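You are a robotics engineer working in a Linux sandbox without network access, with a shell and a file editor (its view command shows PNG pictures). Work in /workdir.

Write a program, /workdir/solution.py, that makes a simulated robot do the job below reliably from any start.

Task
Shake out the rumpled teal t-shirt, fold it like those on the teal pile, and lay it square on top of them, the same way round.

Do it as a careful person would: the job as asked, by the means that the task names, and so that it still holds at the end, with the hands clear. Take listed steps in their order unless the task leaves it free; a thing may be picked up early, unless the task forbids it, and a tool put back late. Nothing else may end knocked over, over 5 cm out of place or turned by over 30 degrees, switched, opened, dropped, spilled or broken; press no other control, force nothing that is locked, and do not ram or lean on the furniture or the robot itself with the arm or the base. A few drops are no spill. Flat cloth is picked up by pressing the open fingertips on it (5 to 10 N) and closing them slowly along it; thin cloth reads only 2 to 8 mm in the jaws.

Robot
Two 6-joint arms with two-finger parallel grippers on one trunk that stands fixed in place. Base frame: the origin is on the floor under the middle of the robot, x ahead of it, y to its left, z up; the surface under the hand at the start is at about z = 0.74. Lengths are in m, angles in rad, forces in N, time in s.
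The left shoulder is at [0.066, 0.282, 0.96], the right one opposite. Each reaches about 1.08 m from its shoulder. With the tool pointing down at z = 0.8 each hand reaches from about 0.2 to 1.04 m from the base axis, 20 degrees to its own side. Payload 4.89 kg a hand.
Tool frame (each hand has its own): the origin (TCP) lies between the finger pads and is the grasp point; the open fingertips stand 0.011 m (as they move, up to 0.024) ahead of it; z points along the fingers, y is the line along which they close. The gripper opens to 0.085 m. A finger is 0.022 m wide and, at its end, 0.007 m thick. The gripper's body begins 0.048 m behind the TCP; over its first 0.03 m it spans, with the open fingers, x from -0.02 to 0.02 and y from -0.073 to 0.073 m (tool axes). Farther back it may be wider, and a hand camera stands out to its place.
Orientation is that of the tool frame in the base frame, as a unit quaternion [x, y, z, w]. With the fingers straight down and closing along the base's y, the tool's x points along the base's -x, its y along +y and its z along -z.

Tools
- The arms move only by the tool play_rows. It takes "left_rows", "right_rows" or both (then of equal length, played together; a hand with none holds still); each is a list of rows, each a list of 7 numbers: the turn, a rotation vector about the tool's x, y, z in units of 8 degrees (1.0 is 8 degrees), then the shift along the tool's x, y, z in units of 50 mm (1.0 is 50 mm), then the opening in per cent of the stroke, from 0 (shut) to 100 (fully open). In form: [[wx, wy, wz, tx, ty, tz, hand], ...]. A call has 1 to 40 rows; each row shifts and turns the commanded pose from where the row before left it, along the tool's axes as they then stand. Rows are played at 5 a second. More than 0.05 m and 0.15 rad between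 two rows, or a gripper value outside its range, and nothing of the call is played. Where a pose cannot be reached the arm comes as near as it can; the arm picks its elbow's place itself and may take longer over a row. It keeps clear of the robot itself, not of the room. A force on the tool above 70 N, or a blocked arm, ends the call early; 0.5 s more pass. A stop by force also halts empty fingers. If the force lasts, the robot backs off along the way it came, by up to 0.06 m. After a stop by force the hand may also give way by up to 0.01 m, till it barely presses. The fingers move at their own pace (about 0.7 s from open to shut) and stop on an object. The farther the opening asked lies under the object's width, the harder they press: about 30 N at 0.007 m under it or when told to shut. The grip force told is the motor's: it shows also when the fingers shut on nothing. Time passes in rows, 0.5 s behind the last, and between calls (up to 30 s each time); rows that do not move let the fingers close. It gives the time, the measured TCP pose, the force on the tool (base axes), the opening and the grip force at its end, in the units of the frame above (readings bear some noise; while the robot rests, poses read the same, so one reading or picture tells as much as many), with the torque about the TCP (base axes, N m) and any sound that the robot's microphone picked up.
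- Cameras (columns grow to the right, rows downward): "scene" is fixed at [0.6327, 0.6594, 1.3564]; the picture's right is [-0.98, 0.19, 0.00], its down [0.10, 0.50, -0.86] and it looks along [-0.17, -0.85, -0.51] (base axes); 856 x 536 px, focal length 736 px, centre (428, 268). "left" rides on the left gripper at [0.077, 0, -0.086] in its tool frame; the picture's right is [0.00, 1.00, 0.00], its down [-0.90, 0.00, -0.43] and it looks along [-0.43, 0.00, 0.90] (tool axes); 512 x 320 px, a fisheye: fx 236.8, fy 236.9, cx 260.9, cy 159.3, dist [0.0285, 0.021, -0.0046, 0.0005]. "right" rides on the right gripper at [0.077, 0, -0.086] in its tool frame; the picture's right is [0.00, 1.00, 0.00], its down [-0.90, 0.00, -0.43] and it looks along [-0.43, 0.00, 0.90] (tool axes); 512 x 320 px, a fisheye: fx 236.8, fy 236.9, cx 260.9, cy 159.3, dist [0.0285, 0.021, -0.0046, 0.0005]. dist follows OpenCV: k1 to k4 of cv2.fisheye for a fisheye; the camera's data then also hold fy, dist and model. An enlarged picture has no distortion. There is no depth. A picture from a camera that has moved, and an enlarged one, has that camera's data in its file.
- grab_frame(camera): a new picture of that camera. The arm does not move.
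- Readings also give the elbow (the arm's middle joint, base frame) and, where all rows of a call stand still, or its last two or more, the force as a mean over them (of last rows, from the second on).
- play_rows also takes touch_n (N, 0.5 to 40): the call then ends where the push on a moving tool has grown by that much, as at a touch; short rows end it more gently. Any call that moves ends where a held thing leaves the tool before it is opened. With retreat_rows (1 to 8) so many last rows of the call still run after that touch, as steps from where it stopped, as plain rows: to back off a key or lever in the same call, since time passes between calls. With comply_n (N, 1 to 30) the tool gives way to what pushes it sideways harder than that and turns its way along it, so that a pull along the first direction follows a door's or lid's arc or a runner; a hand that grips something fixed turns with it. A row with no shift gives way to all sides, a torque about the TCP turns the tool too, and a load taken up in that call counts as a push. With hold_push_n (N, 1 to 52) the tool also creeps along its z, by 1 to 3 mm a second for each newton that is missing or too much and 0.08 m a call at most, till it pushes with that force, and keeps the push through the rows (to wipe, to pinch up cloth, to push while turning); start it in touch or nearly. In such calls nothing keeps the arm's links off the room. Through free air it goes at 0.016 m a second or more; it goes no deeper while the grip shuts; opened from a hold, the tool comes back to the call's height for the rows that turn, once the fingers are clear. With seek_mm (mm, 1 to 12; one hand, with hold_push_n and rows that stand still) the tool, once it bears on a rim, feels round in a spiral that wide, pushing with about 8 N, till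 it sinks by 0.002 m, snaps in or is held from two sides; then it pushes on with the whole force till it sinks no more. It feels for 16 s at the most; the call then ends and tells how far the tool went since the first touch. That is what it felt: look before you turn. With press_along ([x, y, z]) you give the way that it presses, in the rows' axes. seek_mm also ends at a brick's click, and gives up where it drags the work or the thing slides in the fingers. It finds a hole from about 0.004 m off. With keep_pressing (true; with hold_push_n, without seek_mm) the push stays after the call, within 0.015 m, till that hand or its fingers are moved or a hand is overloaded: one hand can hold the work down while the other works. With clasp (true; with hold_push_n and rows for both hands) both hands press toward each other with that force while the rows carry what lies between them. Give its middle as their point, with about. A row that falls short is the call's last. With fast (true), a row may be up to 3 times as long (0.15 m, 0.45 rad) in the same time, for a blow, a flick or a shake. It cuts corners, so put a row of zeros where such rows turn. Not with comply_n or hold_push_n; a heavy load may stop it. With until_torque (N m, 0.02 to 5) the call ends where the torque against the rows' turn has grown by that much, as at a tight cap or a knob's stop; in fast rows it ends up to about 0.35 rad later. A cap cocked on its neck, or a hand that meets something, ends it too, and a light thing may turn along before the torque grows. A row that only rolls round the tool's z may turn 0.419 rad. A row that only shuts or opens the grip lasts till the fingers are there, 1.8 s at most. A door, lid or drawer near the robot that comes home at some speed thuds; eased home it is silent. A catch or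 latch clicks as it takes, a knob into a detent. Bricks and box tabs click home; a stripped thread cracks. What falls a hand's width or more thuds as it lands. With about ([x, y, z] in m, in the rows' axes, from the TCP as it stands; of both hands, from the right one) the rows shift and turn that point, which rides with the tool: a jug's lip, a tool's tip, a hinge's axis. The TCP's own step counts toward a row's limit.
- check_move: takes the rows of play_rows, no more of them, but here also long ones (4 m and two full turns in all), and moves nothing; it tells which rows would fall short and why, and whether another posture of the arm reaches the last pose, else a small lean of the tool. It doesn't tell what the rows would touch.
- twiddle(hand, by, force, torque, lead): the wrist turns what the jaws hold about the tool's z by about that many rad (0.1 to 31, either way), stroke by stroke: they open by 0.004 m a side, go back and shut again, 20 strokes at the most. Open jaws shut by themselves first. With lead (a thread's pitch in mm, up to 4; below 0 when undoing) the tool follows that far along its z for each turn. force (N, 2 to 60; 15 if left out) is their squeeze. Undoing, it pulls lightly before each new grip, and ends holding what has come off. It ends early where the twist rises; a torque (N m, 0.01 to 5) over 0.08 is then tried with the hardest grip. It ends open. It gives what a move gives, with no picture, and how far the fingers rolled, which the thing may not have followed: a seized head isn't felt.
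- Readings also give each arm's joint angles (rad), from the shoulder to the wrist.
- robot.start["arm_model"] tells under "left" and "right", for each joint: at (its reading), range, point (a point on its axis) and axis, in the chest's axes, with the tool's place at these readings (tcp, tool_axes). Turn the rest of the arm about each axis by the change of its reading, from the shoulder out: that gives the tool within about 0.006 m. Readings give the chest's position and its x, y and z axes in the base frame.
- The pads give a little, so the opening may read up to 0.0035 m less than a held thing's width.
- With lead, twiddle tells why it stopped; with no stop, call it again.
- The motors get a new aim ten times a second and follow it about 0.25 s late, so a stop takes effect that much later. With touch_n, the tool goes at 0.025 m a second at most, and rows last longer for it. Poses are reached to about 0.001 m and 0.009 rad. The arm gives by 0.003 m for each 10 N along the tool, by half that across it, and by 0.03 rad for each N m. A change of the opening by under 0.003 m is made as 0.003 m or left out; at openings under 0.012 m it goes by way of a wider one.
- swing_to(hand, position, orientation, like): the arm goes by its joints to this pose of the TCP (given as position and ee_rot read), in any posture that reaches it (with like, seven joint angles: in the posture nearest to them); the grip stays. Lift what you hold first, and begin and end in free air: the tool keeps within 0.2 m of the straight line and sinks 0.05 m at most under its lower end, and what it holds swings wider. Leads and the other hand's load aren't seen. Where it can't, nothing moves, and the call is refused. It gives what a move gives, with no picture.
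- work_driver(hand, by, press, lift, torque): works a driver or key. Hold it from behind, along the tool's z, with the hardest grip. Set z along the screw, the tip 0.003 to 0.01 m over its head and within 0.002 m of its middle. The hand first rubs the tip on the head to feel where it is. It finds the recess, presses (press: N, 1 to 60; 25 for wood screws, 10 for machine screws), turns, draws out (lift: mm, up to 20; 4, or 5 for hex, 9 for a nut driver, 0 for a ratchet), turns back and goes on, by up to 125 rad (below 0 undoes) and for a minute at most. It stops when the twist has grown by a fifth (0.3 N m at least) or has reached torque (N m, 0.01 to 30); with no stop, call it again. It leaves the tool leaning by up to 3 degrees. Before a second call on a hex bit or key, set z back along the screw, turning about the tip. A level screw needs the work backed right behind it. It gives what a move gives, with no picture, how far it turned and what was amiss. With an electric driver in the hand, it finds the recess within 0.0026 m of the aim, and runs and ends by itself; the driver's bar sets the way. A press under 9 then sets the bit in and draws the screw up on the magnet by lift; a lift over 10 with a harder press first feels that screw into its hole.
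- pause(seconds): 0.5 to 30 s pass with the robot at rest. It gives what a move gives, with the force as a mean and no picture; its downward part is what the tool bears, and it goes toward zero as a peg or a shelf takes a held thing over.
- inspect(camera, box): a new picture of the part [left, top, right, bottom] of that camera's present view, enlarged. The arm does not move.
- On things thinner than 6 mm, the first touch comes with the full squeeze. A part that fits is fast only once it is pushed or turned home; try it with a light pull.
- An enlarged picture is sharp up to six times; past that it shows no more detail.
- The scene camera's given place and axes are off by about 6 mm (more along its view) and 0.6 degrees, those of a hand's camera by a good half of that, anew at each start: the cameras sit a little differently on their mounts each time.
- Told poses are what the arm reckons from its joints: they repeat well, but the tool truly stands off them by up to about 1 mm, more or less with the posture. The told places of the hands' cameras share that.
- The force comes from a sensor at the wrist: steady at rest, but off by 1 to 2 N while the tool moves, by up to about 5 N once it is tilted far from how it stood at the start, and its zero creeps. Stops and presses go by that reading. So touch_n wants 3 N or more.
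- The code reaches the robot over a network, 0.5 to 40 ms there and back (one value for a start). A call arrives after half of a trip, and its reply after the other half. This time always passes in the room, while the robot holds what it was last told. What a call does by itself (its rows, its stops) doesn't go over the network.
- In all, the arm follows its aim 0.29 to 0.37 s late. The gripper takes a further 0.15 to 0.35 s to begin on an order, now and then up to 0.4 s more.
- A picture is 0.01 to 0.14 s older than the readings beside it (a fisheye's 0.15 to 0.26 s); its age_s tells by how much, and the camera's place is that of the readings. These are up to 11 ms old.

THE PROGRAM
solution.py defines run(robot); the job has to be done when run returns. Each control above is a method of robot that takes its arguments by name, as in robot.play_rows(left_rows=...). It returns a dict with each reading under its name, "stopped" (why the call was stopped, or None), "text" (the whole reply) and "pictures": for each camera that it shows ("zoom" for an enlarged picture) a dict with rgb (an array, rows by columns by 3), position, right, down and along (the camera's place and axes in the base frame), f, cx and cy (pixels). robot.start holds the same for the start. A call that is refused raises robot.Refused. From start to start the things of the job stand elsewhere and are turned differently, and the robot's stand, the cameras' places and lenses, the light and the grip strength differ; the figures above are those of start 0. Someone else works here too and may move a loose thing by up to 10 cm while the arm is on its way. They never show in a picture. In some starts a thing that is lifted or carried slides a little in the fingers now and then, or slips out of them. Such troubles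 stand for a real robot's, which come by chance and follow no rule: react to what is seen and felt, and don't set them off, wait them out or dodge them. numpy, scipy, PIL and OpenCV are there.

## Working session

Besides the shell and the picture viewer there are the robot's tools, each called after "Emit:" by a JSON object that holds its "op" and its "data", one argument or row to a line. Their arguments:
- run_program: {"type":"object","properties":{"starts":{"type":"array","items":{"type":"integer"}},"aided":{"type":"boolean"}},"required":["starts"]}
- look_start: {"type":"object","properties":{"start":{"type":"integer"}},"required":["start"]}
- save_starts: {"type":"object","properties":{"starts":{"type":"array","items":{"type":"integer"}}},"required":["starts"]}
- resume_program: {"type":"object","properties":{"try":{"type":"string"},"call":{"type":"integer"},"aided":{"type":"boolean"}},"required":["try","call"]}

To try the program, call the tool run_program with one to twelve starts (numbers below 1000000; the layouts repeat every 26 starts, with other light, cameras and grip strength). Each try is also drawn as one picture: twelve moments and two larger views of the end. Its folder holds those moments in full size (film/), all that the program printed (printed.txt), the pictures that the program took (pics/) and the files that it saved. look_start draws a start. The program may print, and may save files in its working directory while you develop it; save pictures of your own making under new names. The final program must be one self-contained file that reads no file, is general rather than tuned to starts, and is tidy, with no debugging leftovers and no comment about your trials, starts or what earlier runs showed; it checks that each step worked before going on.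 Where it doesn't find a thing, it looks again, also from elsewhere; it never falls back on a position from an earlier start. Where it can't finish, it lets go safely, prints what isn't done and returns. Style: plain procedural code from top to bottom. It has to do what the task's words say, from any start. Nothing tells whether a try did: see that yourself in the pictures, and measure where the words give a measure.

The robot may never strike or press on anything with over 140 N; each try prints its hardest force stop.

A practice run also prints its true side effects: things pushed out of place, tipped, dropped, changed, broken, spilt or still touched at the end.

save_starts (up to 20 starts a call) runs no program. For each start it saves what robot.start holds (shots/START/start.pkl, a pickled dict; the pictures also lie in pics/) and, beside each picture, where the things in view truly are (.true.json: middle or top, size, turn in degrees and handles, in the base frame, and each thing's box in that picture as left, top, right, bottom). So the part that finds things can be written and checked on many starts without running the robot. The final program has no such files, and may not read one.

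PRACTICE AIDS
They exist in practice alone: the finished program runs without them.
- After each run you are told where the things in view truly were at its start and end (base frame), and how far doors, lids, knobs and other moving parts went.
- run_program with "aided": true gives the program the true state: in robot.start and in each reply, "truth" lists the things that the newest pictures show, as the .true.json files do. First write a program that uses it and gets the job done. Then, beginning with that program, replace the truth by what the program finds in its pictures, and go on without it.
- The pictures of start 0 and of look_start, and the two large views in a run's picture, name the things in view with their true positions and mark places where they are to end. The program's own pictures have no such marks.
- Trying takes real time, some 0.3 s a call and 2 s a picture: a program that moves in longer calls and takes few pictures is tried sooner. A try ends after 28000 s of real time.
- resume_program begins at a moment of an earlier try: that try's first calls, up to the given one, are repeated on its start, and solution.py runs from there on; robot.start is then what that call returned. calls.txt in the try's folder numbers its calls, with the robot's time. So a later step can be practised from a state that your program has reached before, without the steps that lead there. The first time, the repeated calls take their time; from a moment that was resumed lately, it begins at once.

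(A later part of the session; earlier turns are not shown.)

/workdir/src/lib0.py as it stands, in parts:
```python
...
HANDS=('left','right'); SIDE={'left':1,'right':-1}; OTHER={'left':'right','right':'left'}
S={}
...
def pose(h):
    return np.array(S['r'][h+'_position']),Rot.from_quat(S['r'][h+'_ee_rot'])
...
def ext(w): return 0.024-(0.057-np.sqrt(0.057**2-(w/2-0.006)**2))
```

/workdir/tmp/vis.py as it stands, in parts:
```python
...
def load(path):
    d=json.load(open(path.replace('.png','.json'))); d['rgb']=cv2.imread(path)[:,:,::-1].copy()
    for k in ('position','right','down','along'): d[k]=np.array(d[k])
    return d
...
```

Emit:
{"op": "run_program", "data": {
  "starts": [6,9,22,17,13,1,3,10,14,19,20,25],
  "aided": true
}}

```text
start 6: the program ran to its end; ended at 31 s after 21 calls; force stops 0; side effects: none; picture: runs/006_start6/film.png
truly, at the start (base frame, m): teal t-shirt middle [0.651, 0.057, 0.785], its own corners (two of the hem, then the upper outer ends) [[0.651, 0.045, 0.795], [0.732, 0.086, 0.741], [0.676, 0.047, 0.741], [0.623, 0.179, 0.741]], the middle of its top edge [0.647, 0.095, 0.744], 13% lying open; folded teal t-shirt middle [0.691, -0.434, 0.769], turned -89.0 degrees; folded teal t-shirt middle [0.708, -0.429, 0.749], turned -91.0 degrees
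truly, at the end (base frame, m): teal t-shirt middle [0.651, 0.057, 0.785], its own corners (two of the hem, then the upper outer ends) [[0.651, 0.045, 0.795], [0.732, 0.086, 0.741], [0.676, 0.047, 0.741], [0.623, 0.179, 0.741]], the middle of its top edge [0.647, 0.095, 0.744], 13% lying open
l [0.651, 0.356, 0.764] F[-0.3, 0.0, 0.0] w0.0 g27.4 | r [0.52, -0.25, 1.32] F[0.0, 0.1, -0.4] w0.0852 g0.2
      T [[0.651, 0.045, 0.795], [0.732, 0.086, 0.741], [0.676, 0.047, 0.741], [0.623, 0.179, 0.741]] [0.647, 0.095, 0.744] 0.13
 16 above[4] t=23.4 real=29 | l [0.651, 0.357, 0.785] F[0.2, 0.2, -0.2] w0.0508 g0.0 | r [0.52, -0.25, 1.32] F[0.2, 0.3, -0.2] w0.0852 g0.0
      T [[0.651, 0.045, 0.795], [0.732, 0.086, 0.741], [0.676, 0.047, 0.741], [0.623, 0.179, 0.741]] [0.647, 0.095, 0.744] 0.13
 17 touch[9] t=25.3 real=31 STOP stopped in row 7 (left hand): the force on the tool changed by as much as was asked; the commanded pose now lies on the row's line, as far along as the tool got | l [0.651, 0.357, 0.763] F[0.4, 0.2, 1.5] w0.0508 g0.1 | r [0.52, -0.25, 1.32] F[0.4, 0.3, -0.5] w0.0852 g0.2
      T [[0.651, 0.045, 0.795], [0.732, 0.086, 0.741], [0.676, 0.047, 0.741], [0.623, 0.179, 0.741]] [0.647, 0.095, 0.744] 0.13
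      > stopped in row 7 (left hand): the force on the tool changed by as much as was asked; the commanded pose now lies on the row's line, as far along as the tool got
 18 pause t=26.3 real=33 | l [0.651, 0.357, 0.763] F[0.4, 0.3, 1.0] w0.0508 g0.1 | r [0.52, -0.25, 1.32] F[0.0, 0.4, -0.3] w0.0852 g0.1
      T [[0.651, 0.045, 0.795], [0.732, 0.086, 0.741], [0.676, 0.047, 0.741], [0.623, 0.179, 0.741]] [0.647, 0.095, 0.744] 0.13
 19 above[1] t=28.1 real=34 | l [0.651, 0.357, 0.785] F[-0.4, 0.1, 0.2] w0.0 g30.7 | r [0.52, -0.25, 1.32] F[0.0, 0.4, -0.5] w0.0852 g0.0
      T [[0.651, 0.045, 0.795], [0.732, 0.086, 0.741], [0.676, 0.047, 0.741], [0.623, 0.179, 0.741]] [0.647, 0.095, 0.744] 0.13
 20 touch[9] t=29.8 real=37 STOP stopped in row 6 (left hand): the force on the tool changed by as much as was asked; the commanded pose now lies on the row's line, as far along as the tool got | l [0.651, 0.357, 0.766] F[0.7, -0.3, 1.2] w0.0 g30.8 | r [0.52, -0.25, 1.32] F[0.2, 0.2, -0.5] w0.0852 g0.0
      T [[0.651, 0.045, 0.795], [0.732, 0.086, 0.741], [0.676, 0.047, 0.741], [0.623, 0.179, 0.741]] [0.647, 0.095, 0.744] 0.13
      > stopped in row 6 (left hand): the force on the tool changed by as much as was asked; the commanded pose now lies on the row's line, as far along as the tool got
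 21 pause t=30.9 real=38 | l [0.651, 0.357, 0.766] F[-0.3, 0.2, 0.5] w0.0 g30.6 | r [0.52, -0.25, 1.32] F[0.0, 0.7, -0.6] w0.0852 g0.1
      T [[0.651, 0.045, 0.795], [0.732, 0.086, 0.741], [0.676, 0.047, 0.741], [0.623, 0.179, 0.741]] [0.647, 0.095, 0.744] 0.13

start 9: the program ran to its end; ended at 28 s after 21 calls; force stops 1, the hardest at 70 N; side effects: none; picture: runs/006_start9/film.png
truly, at the start (base frame, m): teal t-shirt middle [0.38, 0.178, 0.785], its own corners (two of the hem, then the upper outer ends) [[0.38, 0.166, 0.795], [0.463, 0.203, 0.741], [0.405, 0.167, 0.741], [0.358, 0.302, 0.741]], the middle of its top edge [0.378, 0.217, 0.744], 13% lying open
truly, at the end (base frame, m): teal t-shirt middle [0.38, 0.178, 0.785], its own corners (two of the hem, then the upper outer ends) [[0.38, 0.166, 0.795], [0.463, 0.203, 0.741], [0.405, 0.167, 0.741], [0.358, 0.302, 0.741]], the middle of its top edge [0.378, 0.217, 0.744], 13% lying open
[[0.38, 0.166, 0.795], [0.463, 0.203, 0.741], [0.405, 0.167, 0.741], [0.358, 0.302, 0.741]] [0.378, 0.217, 0.744] 0.13
      > stops so far: 1, the hardest at 70 N
      > stopped in row 7 (left hand): the force on the tool passed its limit at 70 N (the readings are from after the stop); the commanded pose is now the measured one
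 15 pause t=21.3 real=25 | l [0.38, 0.478, 0.764] F[0.2, 0.1, 0.0] w0.0 g17.5 | r [0.52, -0.25, 1.32] F[0.0, 0.0, 0.1] w0.0851 g0.0
      T [[0.38, 0.166, 0.795], [0.463, 0.203, 0.741], [0.405, 0.167, 0.741], [0.358, 0.302, 0.741]] [0.378, 0.217, 0.744] 0.13
      > stops so far: 1, the hardest at 70 N
 16 above[4] t=22.6 real=26 | l [0.38, 0.478, 0.774] F[-0.3, -0.6, -0.5] w0.0515 g0.0 | r [0.52, -0.25, 1.32] F[-0.1, 0.2, 0.2] w0.0851 g0.1
      T [[0.38, 0.166, 0.795], [0.463, 0.203, 0.741], [0.405, 0.167, 0.741], [0.358, 0.302, 0.741]] [0.378, 0.217, 0.744] 0.13
      > stops so far: 1, the hardest at 70 N
 17 touch[7] t=23.6 real=27 | l [0.38, 0.477, 0.769] F[-0.4, -0.9, -0.2] w0.0515 g0.0 | r [0.52, -0.25, 1.32] F[0.1, 0.2, 0.1] w0.0851 g0.1
      T [[0.38, 0.166, 0.795], [0.463, 0.203, 0.741], [0.405, 0.167, 0.741], [0.358, 0.302, 0.741]] [0.378, 0.217, 0.744] 0.13
      > stops so far: 1, the hardest at 70 N
 18 pause t=24.7 real=29 | l [0.38, 0.477, 0.769] F[-0.6, -0.9, -0.3] w0.0515 g0.0 | r [0.52, -0.25, 1.32] F[-0.1, -0.1, 0.0] w0.0851 g0.1
      T [[0.38, 0.166, 0.795], [0.463, 0.203, 0.741], [0.405, 0.167, 0.741], [0.358, 0.302, 0.741]] [0.378, 0.217, 0.744] 0.13
      > stops so far: 1, the hardest at 70 N
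 19 above[2] t=26.2 real=30 | l [0.38, 0.477, 0.769] F[-0.7, -1.1, -0.3] w0.0 g16.7 | r [0.52, -0.25, 1.32] F[0.0, 0.4, 0.0] w0.0851 g0.1
      T [[0.38, 0.166, 0.795], [0.463, 0.203, 0.741], [0.405, 0.167, 0.741], [0.358, 0.302, 0.741]] [0.378, 0.217, 0.744] 0.13
      > stops so far: 1, the hardest at 70 N
 20 touch[6] t=27.1 real=31 | l [0.38, 0.477, 0.769] F[-0.7, -0.9, -0.2] w0.0 g17.2 | r [0.52, -0.25, 1.32] F[-0.1, 0.0, 0.3] w0.0851 g0.1
      T [[0.38, 0.166, 0.795], [0.463, 0.203, 0.741], [0.405, 0.167, 0.741], [0.358, 0.302, 0.741]] [0.378, 0.217, 0.744] 0.13
      > stops so far: 1, the hardest at 70 N
 21 pause t=28.1 real=32 | l [0.38, 0.477, 0.769] F[-0.8, -1.0, -0.4] w0.0 g17.1 | r [0.52, -0.25, 1.32] F[0.0, 0.1, 0.1] w0.0851 g0.1
      T [[0.38, 0.166, 0.795], [0.463, 0.203, 0.741], [0.405, 0.167, 0.741], [0.358, 0.302, 0.741]] [0.378, 0.217, 0.744] 0.13
      > stops so far: 1, the hardest at 70 N

start 22: the program ran to its end; ended at 1 s after 3 calls; force stops 0; side effects: none; picture: runs/006_start22/film.png
truly, at the start (base frame, m): teal t-shirt middle [0.704, -0.235, 0.785], its own corners (two of the hem, then the upper outer ends) [[0.702, -0.247, 0.795], [0.789, -0.222, 0.741], [0.727, -0.249, 0.741], [0.699, -0.11, 0.741]], the middle of its top edge [0.707, -0.197, 0.744], 13% lying open; folded teal t-shirt middle [0.691, -0.734, 0.769], turned -89.0 degrees; folded teal t-shirt middle [0.708, -0.729, 0.749], turned -91.0 degrees
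truly, at the end (base frame, m): teal t-shirt middle [0.704, -0.235, 0.785], its own corners (two of the hem, then the upper outer ends) [[0.702, -0.247, 0.795], [0.789, -0.222, 0.741], [0.727, -0.249, 0.741], [0.699, -0.11, 0.741]], the middle of its top edge [0.707, -0.197, 0.744], 13% lying open
  0 start t=0.0 real=0 | l [0.553, 0.093, 1.054] F[0.0, 0.0, 0.0] w0.0852 g0.1 | r [0.565, -0.511, 1.103] F[0.0, 0.0, 0.0] w0.0852 g0.0
      T [[0.702, -0.247, 0.795], [0.789, -0.222, 0.741], [0.727, -0.249, 0.741], [0.699, -0.11, 0.741]] [0.707, -0.197, 0.744] 0.13
  1 look[3] t=1.3 real=1 | l [0.52, 0.25, 1.32] F[-0.6, 0.5, -0.3] w0.0852 g0.1 | r [0.52, -0.25, 1.32] F[-0.7, 0.2, -0.1] w0.0852 g0.0
      T [[0.702, -0.247, 0.795], [0.789, -0.222, 0.741], [0.727, -0.249, 0.741], [0.699, -0.11, 0.741]] [0.707, -0.197, 0.744] 0.13

start 17: the program ran to its end; ended at 1 s after 3 calls; force stops 0; side effects: none; picture: runs/006_start17/film.png
truly, at the start (base frame, m): teal t-shirt middle [0.723, -0.039, 0.785], its own corners (two of the hem, then the upper outer ends) [[0.723, -0.051, 0.795], [0.808, -0.021, 0.741], [0.747, -0.052, 0.741], [0.712, 0.086, 0.741]], the middle of its top edge [0.725, -0.001, 0.744], 13% lying open
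truly, at the end (base frame, m): teal t-shirt middle [0.723, -0.039, 0.785], its own corners (two of the hem, then the upper outer ends) [[0.723, -0.051, 0.795], [0.808, -0.021, 0.741], [0.747, -0.052, 0.741], [0.712, 0.086, 0.741]], the middle of its top edge [0.725, -0.001, 0.744], 13% lying open
  0 start t=0.0 real=0 | l [0.645, 0.309, 1.067] F[0.0, 0.0, 0.0] w0.0852 g0.0 | r [0.516, -0.221, 1.056] F[0.0, 0.0, 0.0] w0.0852 g0.2
      T [[0.723, -0.051, 0.795], [0.808, -0.021, 0.741], [0.747, -0.052, 0.741], [0.712, 0.086, 0.741]] [0.725, -0.001, 0.744] 0.13
  1 look[2] t=1.1 real=1 | l [0.52, 0.25, 1.32] F[0.2, -0.6, -0.2] w0.0852 g0.1 | r [0.52, -0.25, 1.319] F[0.4, -0.1, -0.2] w0.0852 g0.1
      T [[0.723, -0.051, 0.795], [0.808, -0.021, 0.741], [0.747, -0.052, 0.741], [0.712, 0.086, 0.741]] [0.725, -0.001, 0.744] 0.13

start 13: the program ran to its end; ended at 2 s after 3 calls; force stops 0; side effects: none; picture: runs/006_start13/film.png
truly, at the start (base frame, m): teal t-shirt middle [0.525, -0.085, 0.785], its own corners (two of the hem, then the upper outer ends) [[0.528, -0.097, 0.795], [0.602, -0.045, 0.741], [0.551, -0.091, 0.741], [0.482, 0.033, 0.741]], the middle of its top edge [0.517, -0.047, 0.744], 13% lying open; folded teal t-shirt middle [0.541, -0.584, 0.769], turned -89.0 degrees; folded teal t-shirt middle [0.558, -0.579, 0.749], turned -91.0 degrees
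truly, at the end (base frame, m): teal t-shirt middle [0.525, -0.085, 0.785], its own corners (two of the hem, then the upper outer ends) [[0.528, -0.097, 0.795], [0.602, -0.045, 0.741], [0.551, -0.091, 0.741], [0.482, 0.033, 0.741]], the middle of its top edge [0.517, -0.047, 0.744], 13% lying open
  0 start t=0.0 real=0 | l [0.666, 0.249, 1.075] F[0.0, 0.0, 0.0] w0.0851 g0.1 | r [0.634, -0.33, 1.042] F[0.0, 0.0, 0.0] w0.0851 g0.2
      T [[0.528, -0.097, 0.795], [0.602, -0.045, 0.741], [0.551, -0.091, 0.741], [0.482, 0.033, 0.741]] [0.517, -0.047, 0.744] 0.13
  1 look[3] t=2.1 real=3 | l [0.521, 0.25, 1.32] F[-0.1, -0.7, -0.5] w0.0851 g0.0 | r [0.522, -0.251, 1.319] F[0.1, 0.1, 0.0] w0.0851 g0.0
      T [[0.528, -0.097, 0.795], [0.602, -0.045, 0.741], [0.551, -0.091, 0.741], [0.482, 0.033, 0.741]] [0.517, -0.047, 0.744] 0.13

start 1: the program ran to its end; ended at 1 s after 3 calls; force stops 0; side effects: none; picture: runs/006_start1/film.png
truly, at the start (base frame, m): teal t-shirt middle [0.764, 0.066, 0.785], its own corners (two of the hem, then the upper outer ends) [[0.767, 0.054, 0.795], [0.841, 0.105, 0.741], [0.79, 0.059, 0.741], [0.721, 0.184, 0.741]], the middle of its top edge [0.756, 0.104, 0.744], 13% lying open
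truly, at the end (base frame, m): teal t-shirt middle [0.764, 0.066, 0.785], its own corners (two of the hem, then the upper outer ends) [[0.767, 0.054, 0.795], [0.841, 0.105, 0.741], [0.79, 0.059, 0.741], [0.721, 0.184, 0.741]], the middle of its top edge [0.756, 0.104, 0.744], 13% lying open
  0 start t=0.0 real=0 | l [0.688, 0.307, 1.04] F[0.0, 0.0, 0.0] w0.0851 g0.1 | r [0.615, -0.162, 1.075] F[0.0, 0.0, 0.0] w0.0851 g0.0
      T [[0.767, 0.054, 0.795], [0.841, 0.105, 0.741], [0.79, 0.059, 0.741], [0.721, 0.184, 0.741]] [0.756, 0.104, 0.744] 0.13
  1 look[3] t=1.3 real=2 | l [0.519, 0.25, 1.32] F[-0.5, 0.3, 0.4] w0.0851 g0.1 | r [0.519, -0.25, 1.32] F[-0.5, 0.5, 0.2] w0.0851 g0.0
      T [[0.767, 0.054, 0.795], [0.841, 0.105, 0.741], [0.79, 0.059, 0.741], [0.721, 0.184, 0.741]] [0.756, 0.104, 0.744] 0.13

start 3: the program ran to its end; ended at 2 s after 3 calls; force stops 0; side effects: none; picture: runs/006_start3/film.png
truly, at the start (base frame, m): teal t-shirt middle [0.716, 0.117, 0.785], its own corners (two of the hem, then the upper outer ends) [[0.717, 0.105, 0.795], [0.797, 0.148, 0.741], [0.741, 0.108, 0.741], [0.686, 0.239, 0.741]], the middle of its top edge [0.711, 0.156, 0.744], 13% lying open
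truly, at the end (base frame, m): teal t-shirt middle [0.716, 0.117, 0.785], its own corners (two of the hem, then the upper outer ends) [[0.717, 0.105, 0.795], [0.797, 0.148, 0.741], [0.741, 0.108, 0.741], [0.686, 0.239, 0.741]], the middle of its top edge [0.711, 0.156, 0.744], 13% lying open
  0 start t=0.0 real=0 | l [0.504, 0.37, 1.036] F[0.0, 0.0, 0.0] w0.0853 g0.1 | r [0.554, -0.08, 1.068] F[0.0, 0.0, 0.0] w0.0853 g0.0
      T [[0.717, 0.105, 0.795], [0.797, 0.148, 0.741], [0.741, 0.108, 0.741], [0.686, 0.239, 0.741]] [0.711, 0.156, 0.744] 0.13
  1 look[3] t=2.2 real=2 | l [0.52, 0.251, 1.32] F[-0.1, 0.2, -0.1] w0.0853 g0.1 | r [0.521, -0.249, 1.32] F[0.1, 0.1, -0.1] w0.0853 g0.1
      T [[0.717, 0.105, 0.795], [0.797, 0.148, 0.741], [0.741, 0.108, 0.741], [0.686, 0.239, 0.741]] [0.711, 0.156, 0.744] 0.13

start 10: the program ran to its end; ended at 2 s after 3 calls; force stops 0; side effects: none; picture: runs/006_start10/film.png
truly, at the start (base frame, m): teal t-shirt middle [0.654, 0.071, 0.785], its own corners (two of the hem, then the upper outer ends) [[0.65, 0.059, 0.795], [0.74, 0.063, 0.741], [0.673, 0.051, 0.741], [0.68, 0.194, 0.741]], the middle of its top edge [0.667, 0.107, 0.744], 13% lying open; folded teal t-shirt middle [0.741, -0.484, 0.769], turned -89.0 degrees; folded teal t-shirt middle [0.758, -0.479, 0.749], turned -91.0 degrees
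truly, at the end (base frame, m): teal t-shirt middle [0.654, 0.071, 0.785], its own corners (two of the hem, then the upper outer ends) [[0.65, 0.059, 0.795], [0.74, 0.063, 0.741], [0.673, 0.051, 0.741], [0.68, 0.194, 0.741]], the middle of its top edge [0.667, 0.107, 0.744], 13% lying open
  0 start t=0.0 real=0 | l [0.701, 0.376, 1.018] F[0.0, 0.0, 0.0] w0.0853 g0.1 | r [0.598, -0.263, 1.113] F[0.0, 0.0, 0.0] w0.0853 g0.1
      T [[0.65, 0.059, 0.795], [0.74, 0.063, 0.741], [0.673, 0.051, 0.741], [0.68, 0.194, 0.741]] [0.667, 0.107, 0.744] 0.13
  1 look[3] t=2.3 real=2 | l [0.522, 0.25, 1.321] F[-0.8, 0.2, 0.8] w0.0853 g0.0 | r [0.521, -0.25, 1.32] F[0.2, 0.4, 0.3] w0.0853 g0.1
      T [[0.65, 0.059, 0.795], [0.74, 0.063, 0.741], [0.673, 0.051, 0.741], [0.68, 0.194, 0.741]] [0.667, 0.107, 0.744] 0.13

start 14: the program ran to its end; ended at 1 s after 3 calls; force stops 0; side effects: none; picture: runs/006_start14/film.png
truly, at the start (base frame, m): teal t-shirt middle [0.568, -0.006, 0.785], its own corners (two of the hem, then the upper outer ends) [[0.566, -0.018, 0.795], [0.654, 0.0, 0.741], [0.59, -0.022, 0.741], [0.573, 0.119, 0.741]], the middle of its top edge [0.575, 0.032, 0.744], 13% lying open; folded teal t-shirt middle [0.541, -0.484, 0.769], turned -89.0 degrees; folded teal t-shirt middle [0.558, -0.479, 0.749], turned -91.0 degrees
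truly, at the end (base frame, m): teal t-shirt middle [0.568, -0.006, 0.785], its own corners (two of the hem, then the upper outer ends) [[0.566, -0.018, 0.795], [0.654, 0.0, 0.741], [0.59, -0.022, 0.741], [0.573, 0.119, 0.741]], the middle of its top edge [0.575, 0.032, 0.744], 13% lying open
  0 start t=0.0 real=0 | l [0.647, 0.392, 1.062] F[0.0, 0.0, 0.0] w0.0852 g0.1 | r [0.68, -0.24, 1.052] F[0.0, 0.0, 0.0] w0.0852 g0.1
      T [[0.566, -0.018, 0.795], [0.654, 0.0, 0.741], [0.59, -0.022, 0.741], [0.573, 0.119, 0.741]] [0.575, 0.032, 0.744] 0.13
  1 look[3] t=1.3 real=1 | l [0.52, 0.25, 1.32] F[0.1, 0.5, 0.1] w0.0852 g0.1 | r [0.52, -0.25, 1.32] F[0.2, 0.5, 0.1] w0.0852 g0.2
      T [[0.566, -0.018, 0.795], [0.654, 0.0, 0.741], [0.59, -0.022, 0.741], [0.573, 0.119, 0.741]] [0.575, 0.032, 0.744] 0.13

start 19: the program ran to its end; ended at 1 s after 3 calls; force stops 0; side effects: none; picture: runs/006_start19/film.png
truly, at the start (base frame, m): teal t-shirt middle [0.637, 0.002, 0.785], its own corners (two of the hem, then the upper outer ends) [[0.638, -0.009, 0.795], [0.715, 0.038, 0.741], [0.662, -0.005, 0.741], [0.598, 0.122, 0.741]], the middle of its top edge [0.63, 0.04, 0.744], 13% lying open; folded teal t-shirt middle [0.591, -0.484, 0.769], turned -89.0 degrees
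truly, at the end (base frame, m): teal t-shirt middle [0.637, 0.002, 0.785], its own corners (two of the hem, then the upper outer ends) [[0.638, -0.009, 0.795], [0.715, 0.038, 0.741], [0.662, -0.005, 0.741], [0.598, 0.122, 0.741]], the middle of its top edge [0.63, 0.04, 0.744], 13% lying open
  0 start t=0.0 real=0 | l [0.598, 0.324, 1.041] F[0.0, 0.0, 0.0] w0.0851 g0.0 | r [0.534, -0.171, 1.076] F[0.0, 0.0, 0.0] w0.0851 g0.1
      T [[0.638, -0.009, 0.795], [0.715, 0.038, 0.741], [0.662, -0.005, 0.741], [0.598, 0.122, 0.741]] [0.63, 0.04, 0.744] 0.13
  1 look[3] t=1.3 real=2 | l [0.52, 0.251, 1.32] F[-0.1, -0.1, -0.2] w0.0851 g0.1 | r [0.52, -0.25, 1.319] F[0.1, 0.3, 0.0] w0.0851 g0.0
      T [[0.638, -0.009, 0.795], [0.715, 0.038, 0.741], [0.662, -0.005, 0.741], [0.598, 0.122, 0.741]] [0.63, 0.04, 0.744] 0.13

start 20: the program ran to its end; ended at 1 s after 3 calls; force stops 0; side effects: none; picture: runs/006_start20/film.png
truly, at the start (base frame, m): teal t-shirt middle [0.708, -0.057, 0.785], its own corners (two of the hem, then the upper outer ends) [[0.708, -0.068, 0.795], [0.789, -0.027, 0.741], [0.733, -0.066, 0.741], [0.68, 0.066, 0.741]], the middle of its top edge [0.704, -0.018, 0.744], 13% lying open
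truly, at the end (base frame, m): teal t-shirt middle [0.708, -0.057, 0.785], its own corners (two of the hem, then the upper outer ends) [[0.708, -0.068, 0.795], [0.789, -0.027, 0.741], [0.733, -0.066, 0.741], [0.68, 0.066, 0.741]], the middle of its top edge [0.704, -0.018, 0.744], 13% lying open
  0 start t=0.0 real=0 | l [0.565, 0.286, 1.043] F[0.0, 0.0, 0.0] w0.0851 g0.1 | r [0.502, -0.249, 1.104] F[0.0, 0.0, 0.0] w0.0851 g0.1
      T [[0.708, -0.068, 0.795], [0.789, -0.027, 0.741], [0.733, -0.066, 0.741], [0.68, 0.066, 0.741]] [0.704, -0.018, 0.744] 0.13
  1 look[2] t=1.1 real=1 | l [0.519, 0.251, 1.32] F[0.2, -0.1, -0.2] w0.0851 g0.1 | r [0.52, -0.25, 1.32] F[-0.2, -0.1, -0.6] w0.0851 g0.1
      T [[0.708, -0.068, 0.795], [0.789, -0.027, 0.741], [0.733, -0.066, 0.741], [0.68, 0.066, 0.741]] [0.704, -0.018, 0.744] 0.13

start 25: the program ran to its end; ended at 1 s after 3 calls; force stops 0; side effects: none; picture: runs/006_start25/film.png
truly, at the start (base frame, m): teal t-shirt middle [0.679, 0.141, 0.785], its own corners (two of the hem, then the upper outer ends) [[0.675, 0.13, 0.795], [0.766, 0.136, 0.741], [0.699, 0.122, 0.741], [0.701, 0.265, 0.741]], the middle of its top edge [0.691, 0.178, 0.744], 13% lying open; folded teal t-shirt middle [0.691, -0.434, 0.769], turned -89.0 degrees; folded teal t-shirt middle [0.708, -0.429, 0.749], turned -91.0 degrees
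truly, at the end (base frame, m): teal t-shirt middle [0.679, 0.141, 0.785], its own corners (two of the hem, then the upper outer ends) [[0.675, 0.13, 0.795], [0.766, 0.136, 0.741], [0.699, 0.122, 0.741], [0.701, 0.265, 0.741]], the middle of its top edge [0.691, 0.178, 0.744], 13% lying open
  0 start t=0.0 real=0 | l [0.504, 0.363, 1.097] F[0.0, 0.0, 0.0] w0.0853 g0.2 | r [0.537, -0.163, 1.05] F[0.0, 0.0, 0.0] w0.0853 g0.1
      T [[0.675, 0.13, 0.795], [0.766, 0.136, 0.741], [0.699, 0.122, 0.741], [0.701, 0.265, 0.741]] [0.691, 0.178, 0.744] 0.13
  1 look[2] t=1.1 real=1 | l [0.52, 0.25, 1.32] F[0.6, -0.4, 0.0] w0.0853 g0.0 | r [0.52, -0.25, 1.319] F[-0.1, 0.8, -0.4] w0.0853 g0.1
      T [[0.675, 0.13, 0.795], [0.766, 0.136, 0.741], [0.699, 0.122, 0.741], [0.701, 0.265, 0.741]] [0.691, 0.178, 0.744] 0.13
```

```bash
cd /workdir; for s in 6 9; do grep -v '^      T' runs/006_start$s/printed.txt | grep -v 'stops so far'| grep -v 'as much as was asked;.*got$' | sed -e 's/| r .*//' -e 's/STOP stopped in\(.\{8\}\).*|/STOP\1 |/' | cut -c1-150 | head -19 | tail -17| grep -v pause; done; for d in runs/006_*; do echo -n $(stat -c '%y' $d/solution.py | cut -c12-19) ' '; done
```

```text
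  4 above[12] t=4.8 real=8 | l [0.65, 0.356, 0.785] F[0.2, 0.0, 0.4] w0.0852 g0.1 
  5 touch[9] t=7.2 real=10 STOP row 9 ( | l [0.652, 0.357, 0.751] F[0.3, -1.0, 0.8] w0.0852 g0.2 
  7 above[1] t=9.8 real=13 | l [0.65, 0.357, 0.785] F[0.6, -0.3, 0.4] w0.0512 g0.0 
  8 touch[10] t=11.9 real=15 STOP row 8 ( | l [0.651, 0.356, 0.761] F[0.4, -0.1, 1.7] w0.0512 g0.0 
 10 above[1] t=14.5 real=19 | l [0.65, 0.357, 0.784] F[-0.1, 0.1, -0.2] w0.0345 g0.2 
 11 touch[9] t=16.4 real=21 STOP row 7 ( | l [0.651, 0.358, 0.763] F[0.4, -1.1, 1.8] w0.0345 g0.0 
 13 above[1] t=19.0 real=24 | l [0.651, 0.356, 0.785] F[0.3, 0.1, 0.1] w0.0 g27.7 
 14 touch[9] t=20.9 real=26 STOP row 6 ( | l [0.651, 0.356, 0.764] F[-0.1, -0.3, 1.3] w0.0 g28.1 
 16 above[4] t=23.4 real=29 | l [0.651, 0.357, 0.785] F[0.2, 0.2, -0.2] w0.0508 g0.0 
 17 touch[9] t=25.3 real=31 STOP row 7 ( | l [0.651, 0.357, 0.763] F[0.4, 0.2, 1.5] w0.0508 g0.1 
 19 above[1] t=28.1 real=34 | l [0.651, 0.357, 0.785] F[-0.4, 0.1, 0.2] w0.0 g30.7 
 20 touch[9] t=29.8 real=37 STOP row 6 ( | l [0.651, 0.357, 0.766] F[0.7, -0.3, 1.2] w0.0 g30.8 
  4 above[13] t=4.6 real=8 | l [0.377, 0.474, 0.784] F[0.4, 0.3, 0.1] w0.0851 g0.1 
  5 touch[9] t=7.0 real=10 STOP row 9 ( | l [0.379, 0.478, 0.751] F[0.2, 0.9, 1.1] w0.0851 g0.0 
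  7 above[1] t=9.5 real=13 | l [0.38, 0.478, 0.786] F[0.2, 0.1, -0.6] w0.0513 g0.1 
  8 touch[10] t=11.6 real=15 STOP row 8 ( | l [0.38, 0.478, 0.761] F[-0.1, 0.3, 1.0] w0.0515 g0.2 
 10 above[1] t=14.1 real=18 | l [0.38, 0.477, 0.784] F[0.4, -0.7, -0.1] w0.0345 g0.0 
 11 touch[9] t=16.0 real=20 STOP row 7 ( | l [0.38, 0.478, 0.763] F[1.1, -0.1, 1.3] w0.0345 g0.0 
 13 above[1] t=18.6 real=22 | l [0.38, 0.478, 0.785] F[0.1, -0.5, -0.4] w0.0 g16.6 
 14 touch[9] t=20.3 real=24 STOP row 7 ( | l [0.38, 0.478, 0.764] F[-0.2, -0.1, -0.2] w0.0 g17.1 
      > stopped in row 7 (left hand): the force on the tool passed its limit at 70 N (the readings are from after the stop); the commanded pose is now
 16 above[4] t=22.6 real=26 | l [0.38, 0.478, 0.774] F[-0.3, -0.6, -0.5] w0.0515 g0.0 
 17 touch[7] t=23.6 real=27 | l [0.38, 0.477, 0.769] F[-0.4, -0.9, -0.2] w0.0515 g0.0 
 19 above[2] t=26.2 real=30 | l [0.38, 0.477, 0.769] F[-0.7, -1.1, -0.3] w0.0 g16.7 
11:31:04  11:31:48  11:31:06  11:31:43  11:31:06  11:31:43  11:31:05  11:31:47  11:31:46  11:31:06  11:31:03  11:31:43  
```

```bash
cd /workdir; cat > src/see.py <<'E'
TOP=0.74; RES=0.0025; X0,X1,Y0,Y1=0.0,1.3,-1.1,0.95
GX,GY=np.meshgrid(np.arange(X0,X1,RES),np.arange(Y0,Y1,RES),indexing='ij')
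def project(pic,P):
    d=np.asarray(P,np.float32)-np.float32(pic['position'])
    x,y,z=(d@np.float32(pic[k]) for k in ('right','down','along'))
    if pic.get('model')=='fisheye':
        r=np.hypot(x,y)+1e-9; t=np.arctan2(r,z); k=np.float32(pic['dist']); q=t*t
        s=t*(1+q*(k[0]+q*(k[1]+q*(k[2]+q*k[3]))))/r
        s=np.where(t<1.12,s,1e4)
    else:
        s=1/np.maximum(z,1e-4)
    return np.float32(pic['cx']+pic['f']*s*x),np.float32(pic['cy']+pic.get('fy',pic['f'])*s*y)
def own_fingers(pic,h):
    p,R=pose(h); w=S['r'][h+'_width']/2; m=np.zeros(pic['rgb'].shape[:2],np.uint8)
    boxes=[((-.024,.024),(-.078,.078),(-.085,-.043))]
    for s in (-1,1):
        boxes+=[((-.014,.014),(s*(w-.003),s*(w+.012)),(-.03,ext(2*w)+.003)),((-.018,.018),(s*(w-.006),s*(w+.03)),(-.05,ext(2*w)-.034))]
    for b in boxes:
        g=np.stack(np.meshgrid(*[np.linspace(*a,4) for a in b]),-1).reshape(-1,3)
        uv=np.stack(project(pic,p+R.apply(g)),-1); uv=uv[np.abs(uv).max(1)<5000]
        if len(uv)>2: cv2.fillConvexPoly(m,cv2.convexHull(np.int32(uv)),1)
    return m
def top_view(pic,h,z=TOP+0.004):
    u,v=project(pic,np.stack([GX,GY,np.full_like(GX,z)],-1))
    free=1-own_fingers(pic,h); free[[0,-1]]=0; free[:,[0,-1]]=0
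    return cv2.remap(pic['rgb'],u,v,cv2.INTER_LINEAR),cv2.remap(free,u,v,cv2.INTER_NEAREST)>0
E
cat > tmp/t1.py <<'E'
import pickle,sys
exec(open('src/lib0.py').read()); exec(open('src/see.py').read())
out=[]
for s in (9,22,10,17,14,3):
    P=pickle.load(open(f'runs/006_start{s}/look.pkl','rb'))
    S['r']={'left_position':[.52,.25,1.32],'right_position':[.52,-.25,1.32],'left_ee_rot':[0,1,0,0],'right_ee_rot':[0,1,0,0],'left_width':.085,'right_width':.085}
    t=time.time()
    row=[]
    for h in HANDS:
        a,ok=top_view(P[h],h); a=a.copy(); a[~ok]=a[~ok]//2+np.uint8([100,0,0]); row.append(cv2.resize(a[::-1,::-1],None,fx=.4,fy=.4,interpolation=cv2.INTER_AREA))
    print(time.time()-t)
    out.append(np.hstack(row))
cv2.imwrite('tmp/m1.png',np.hstack([np.vstack(out[:3]),np.vstack(out[3:])])[:,:,::-1])
E
python3 tmp/t1.py
```

```text
0.07982754707336426
0.06187129020690918
0.0656273365020752
0.06058764457702637
0.05904364585876465
0.0596165657043457
```

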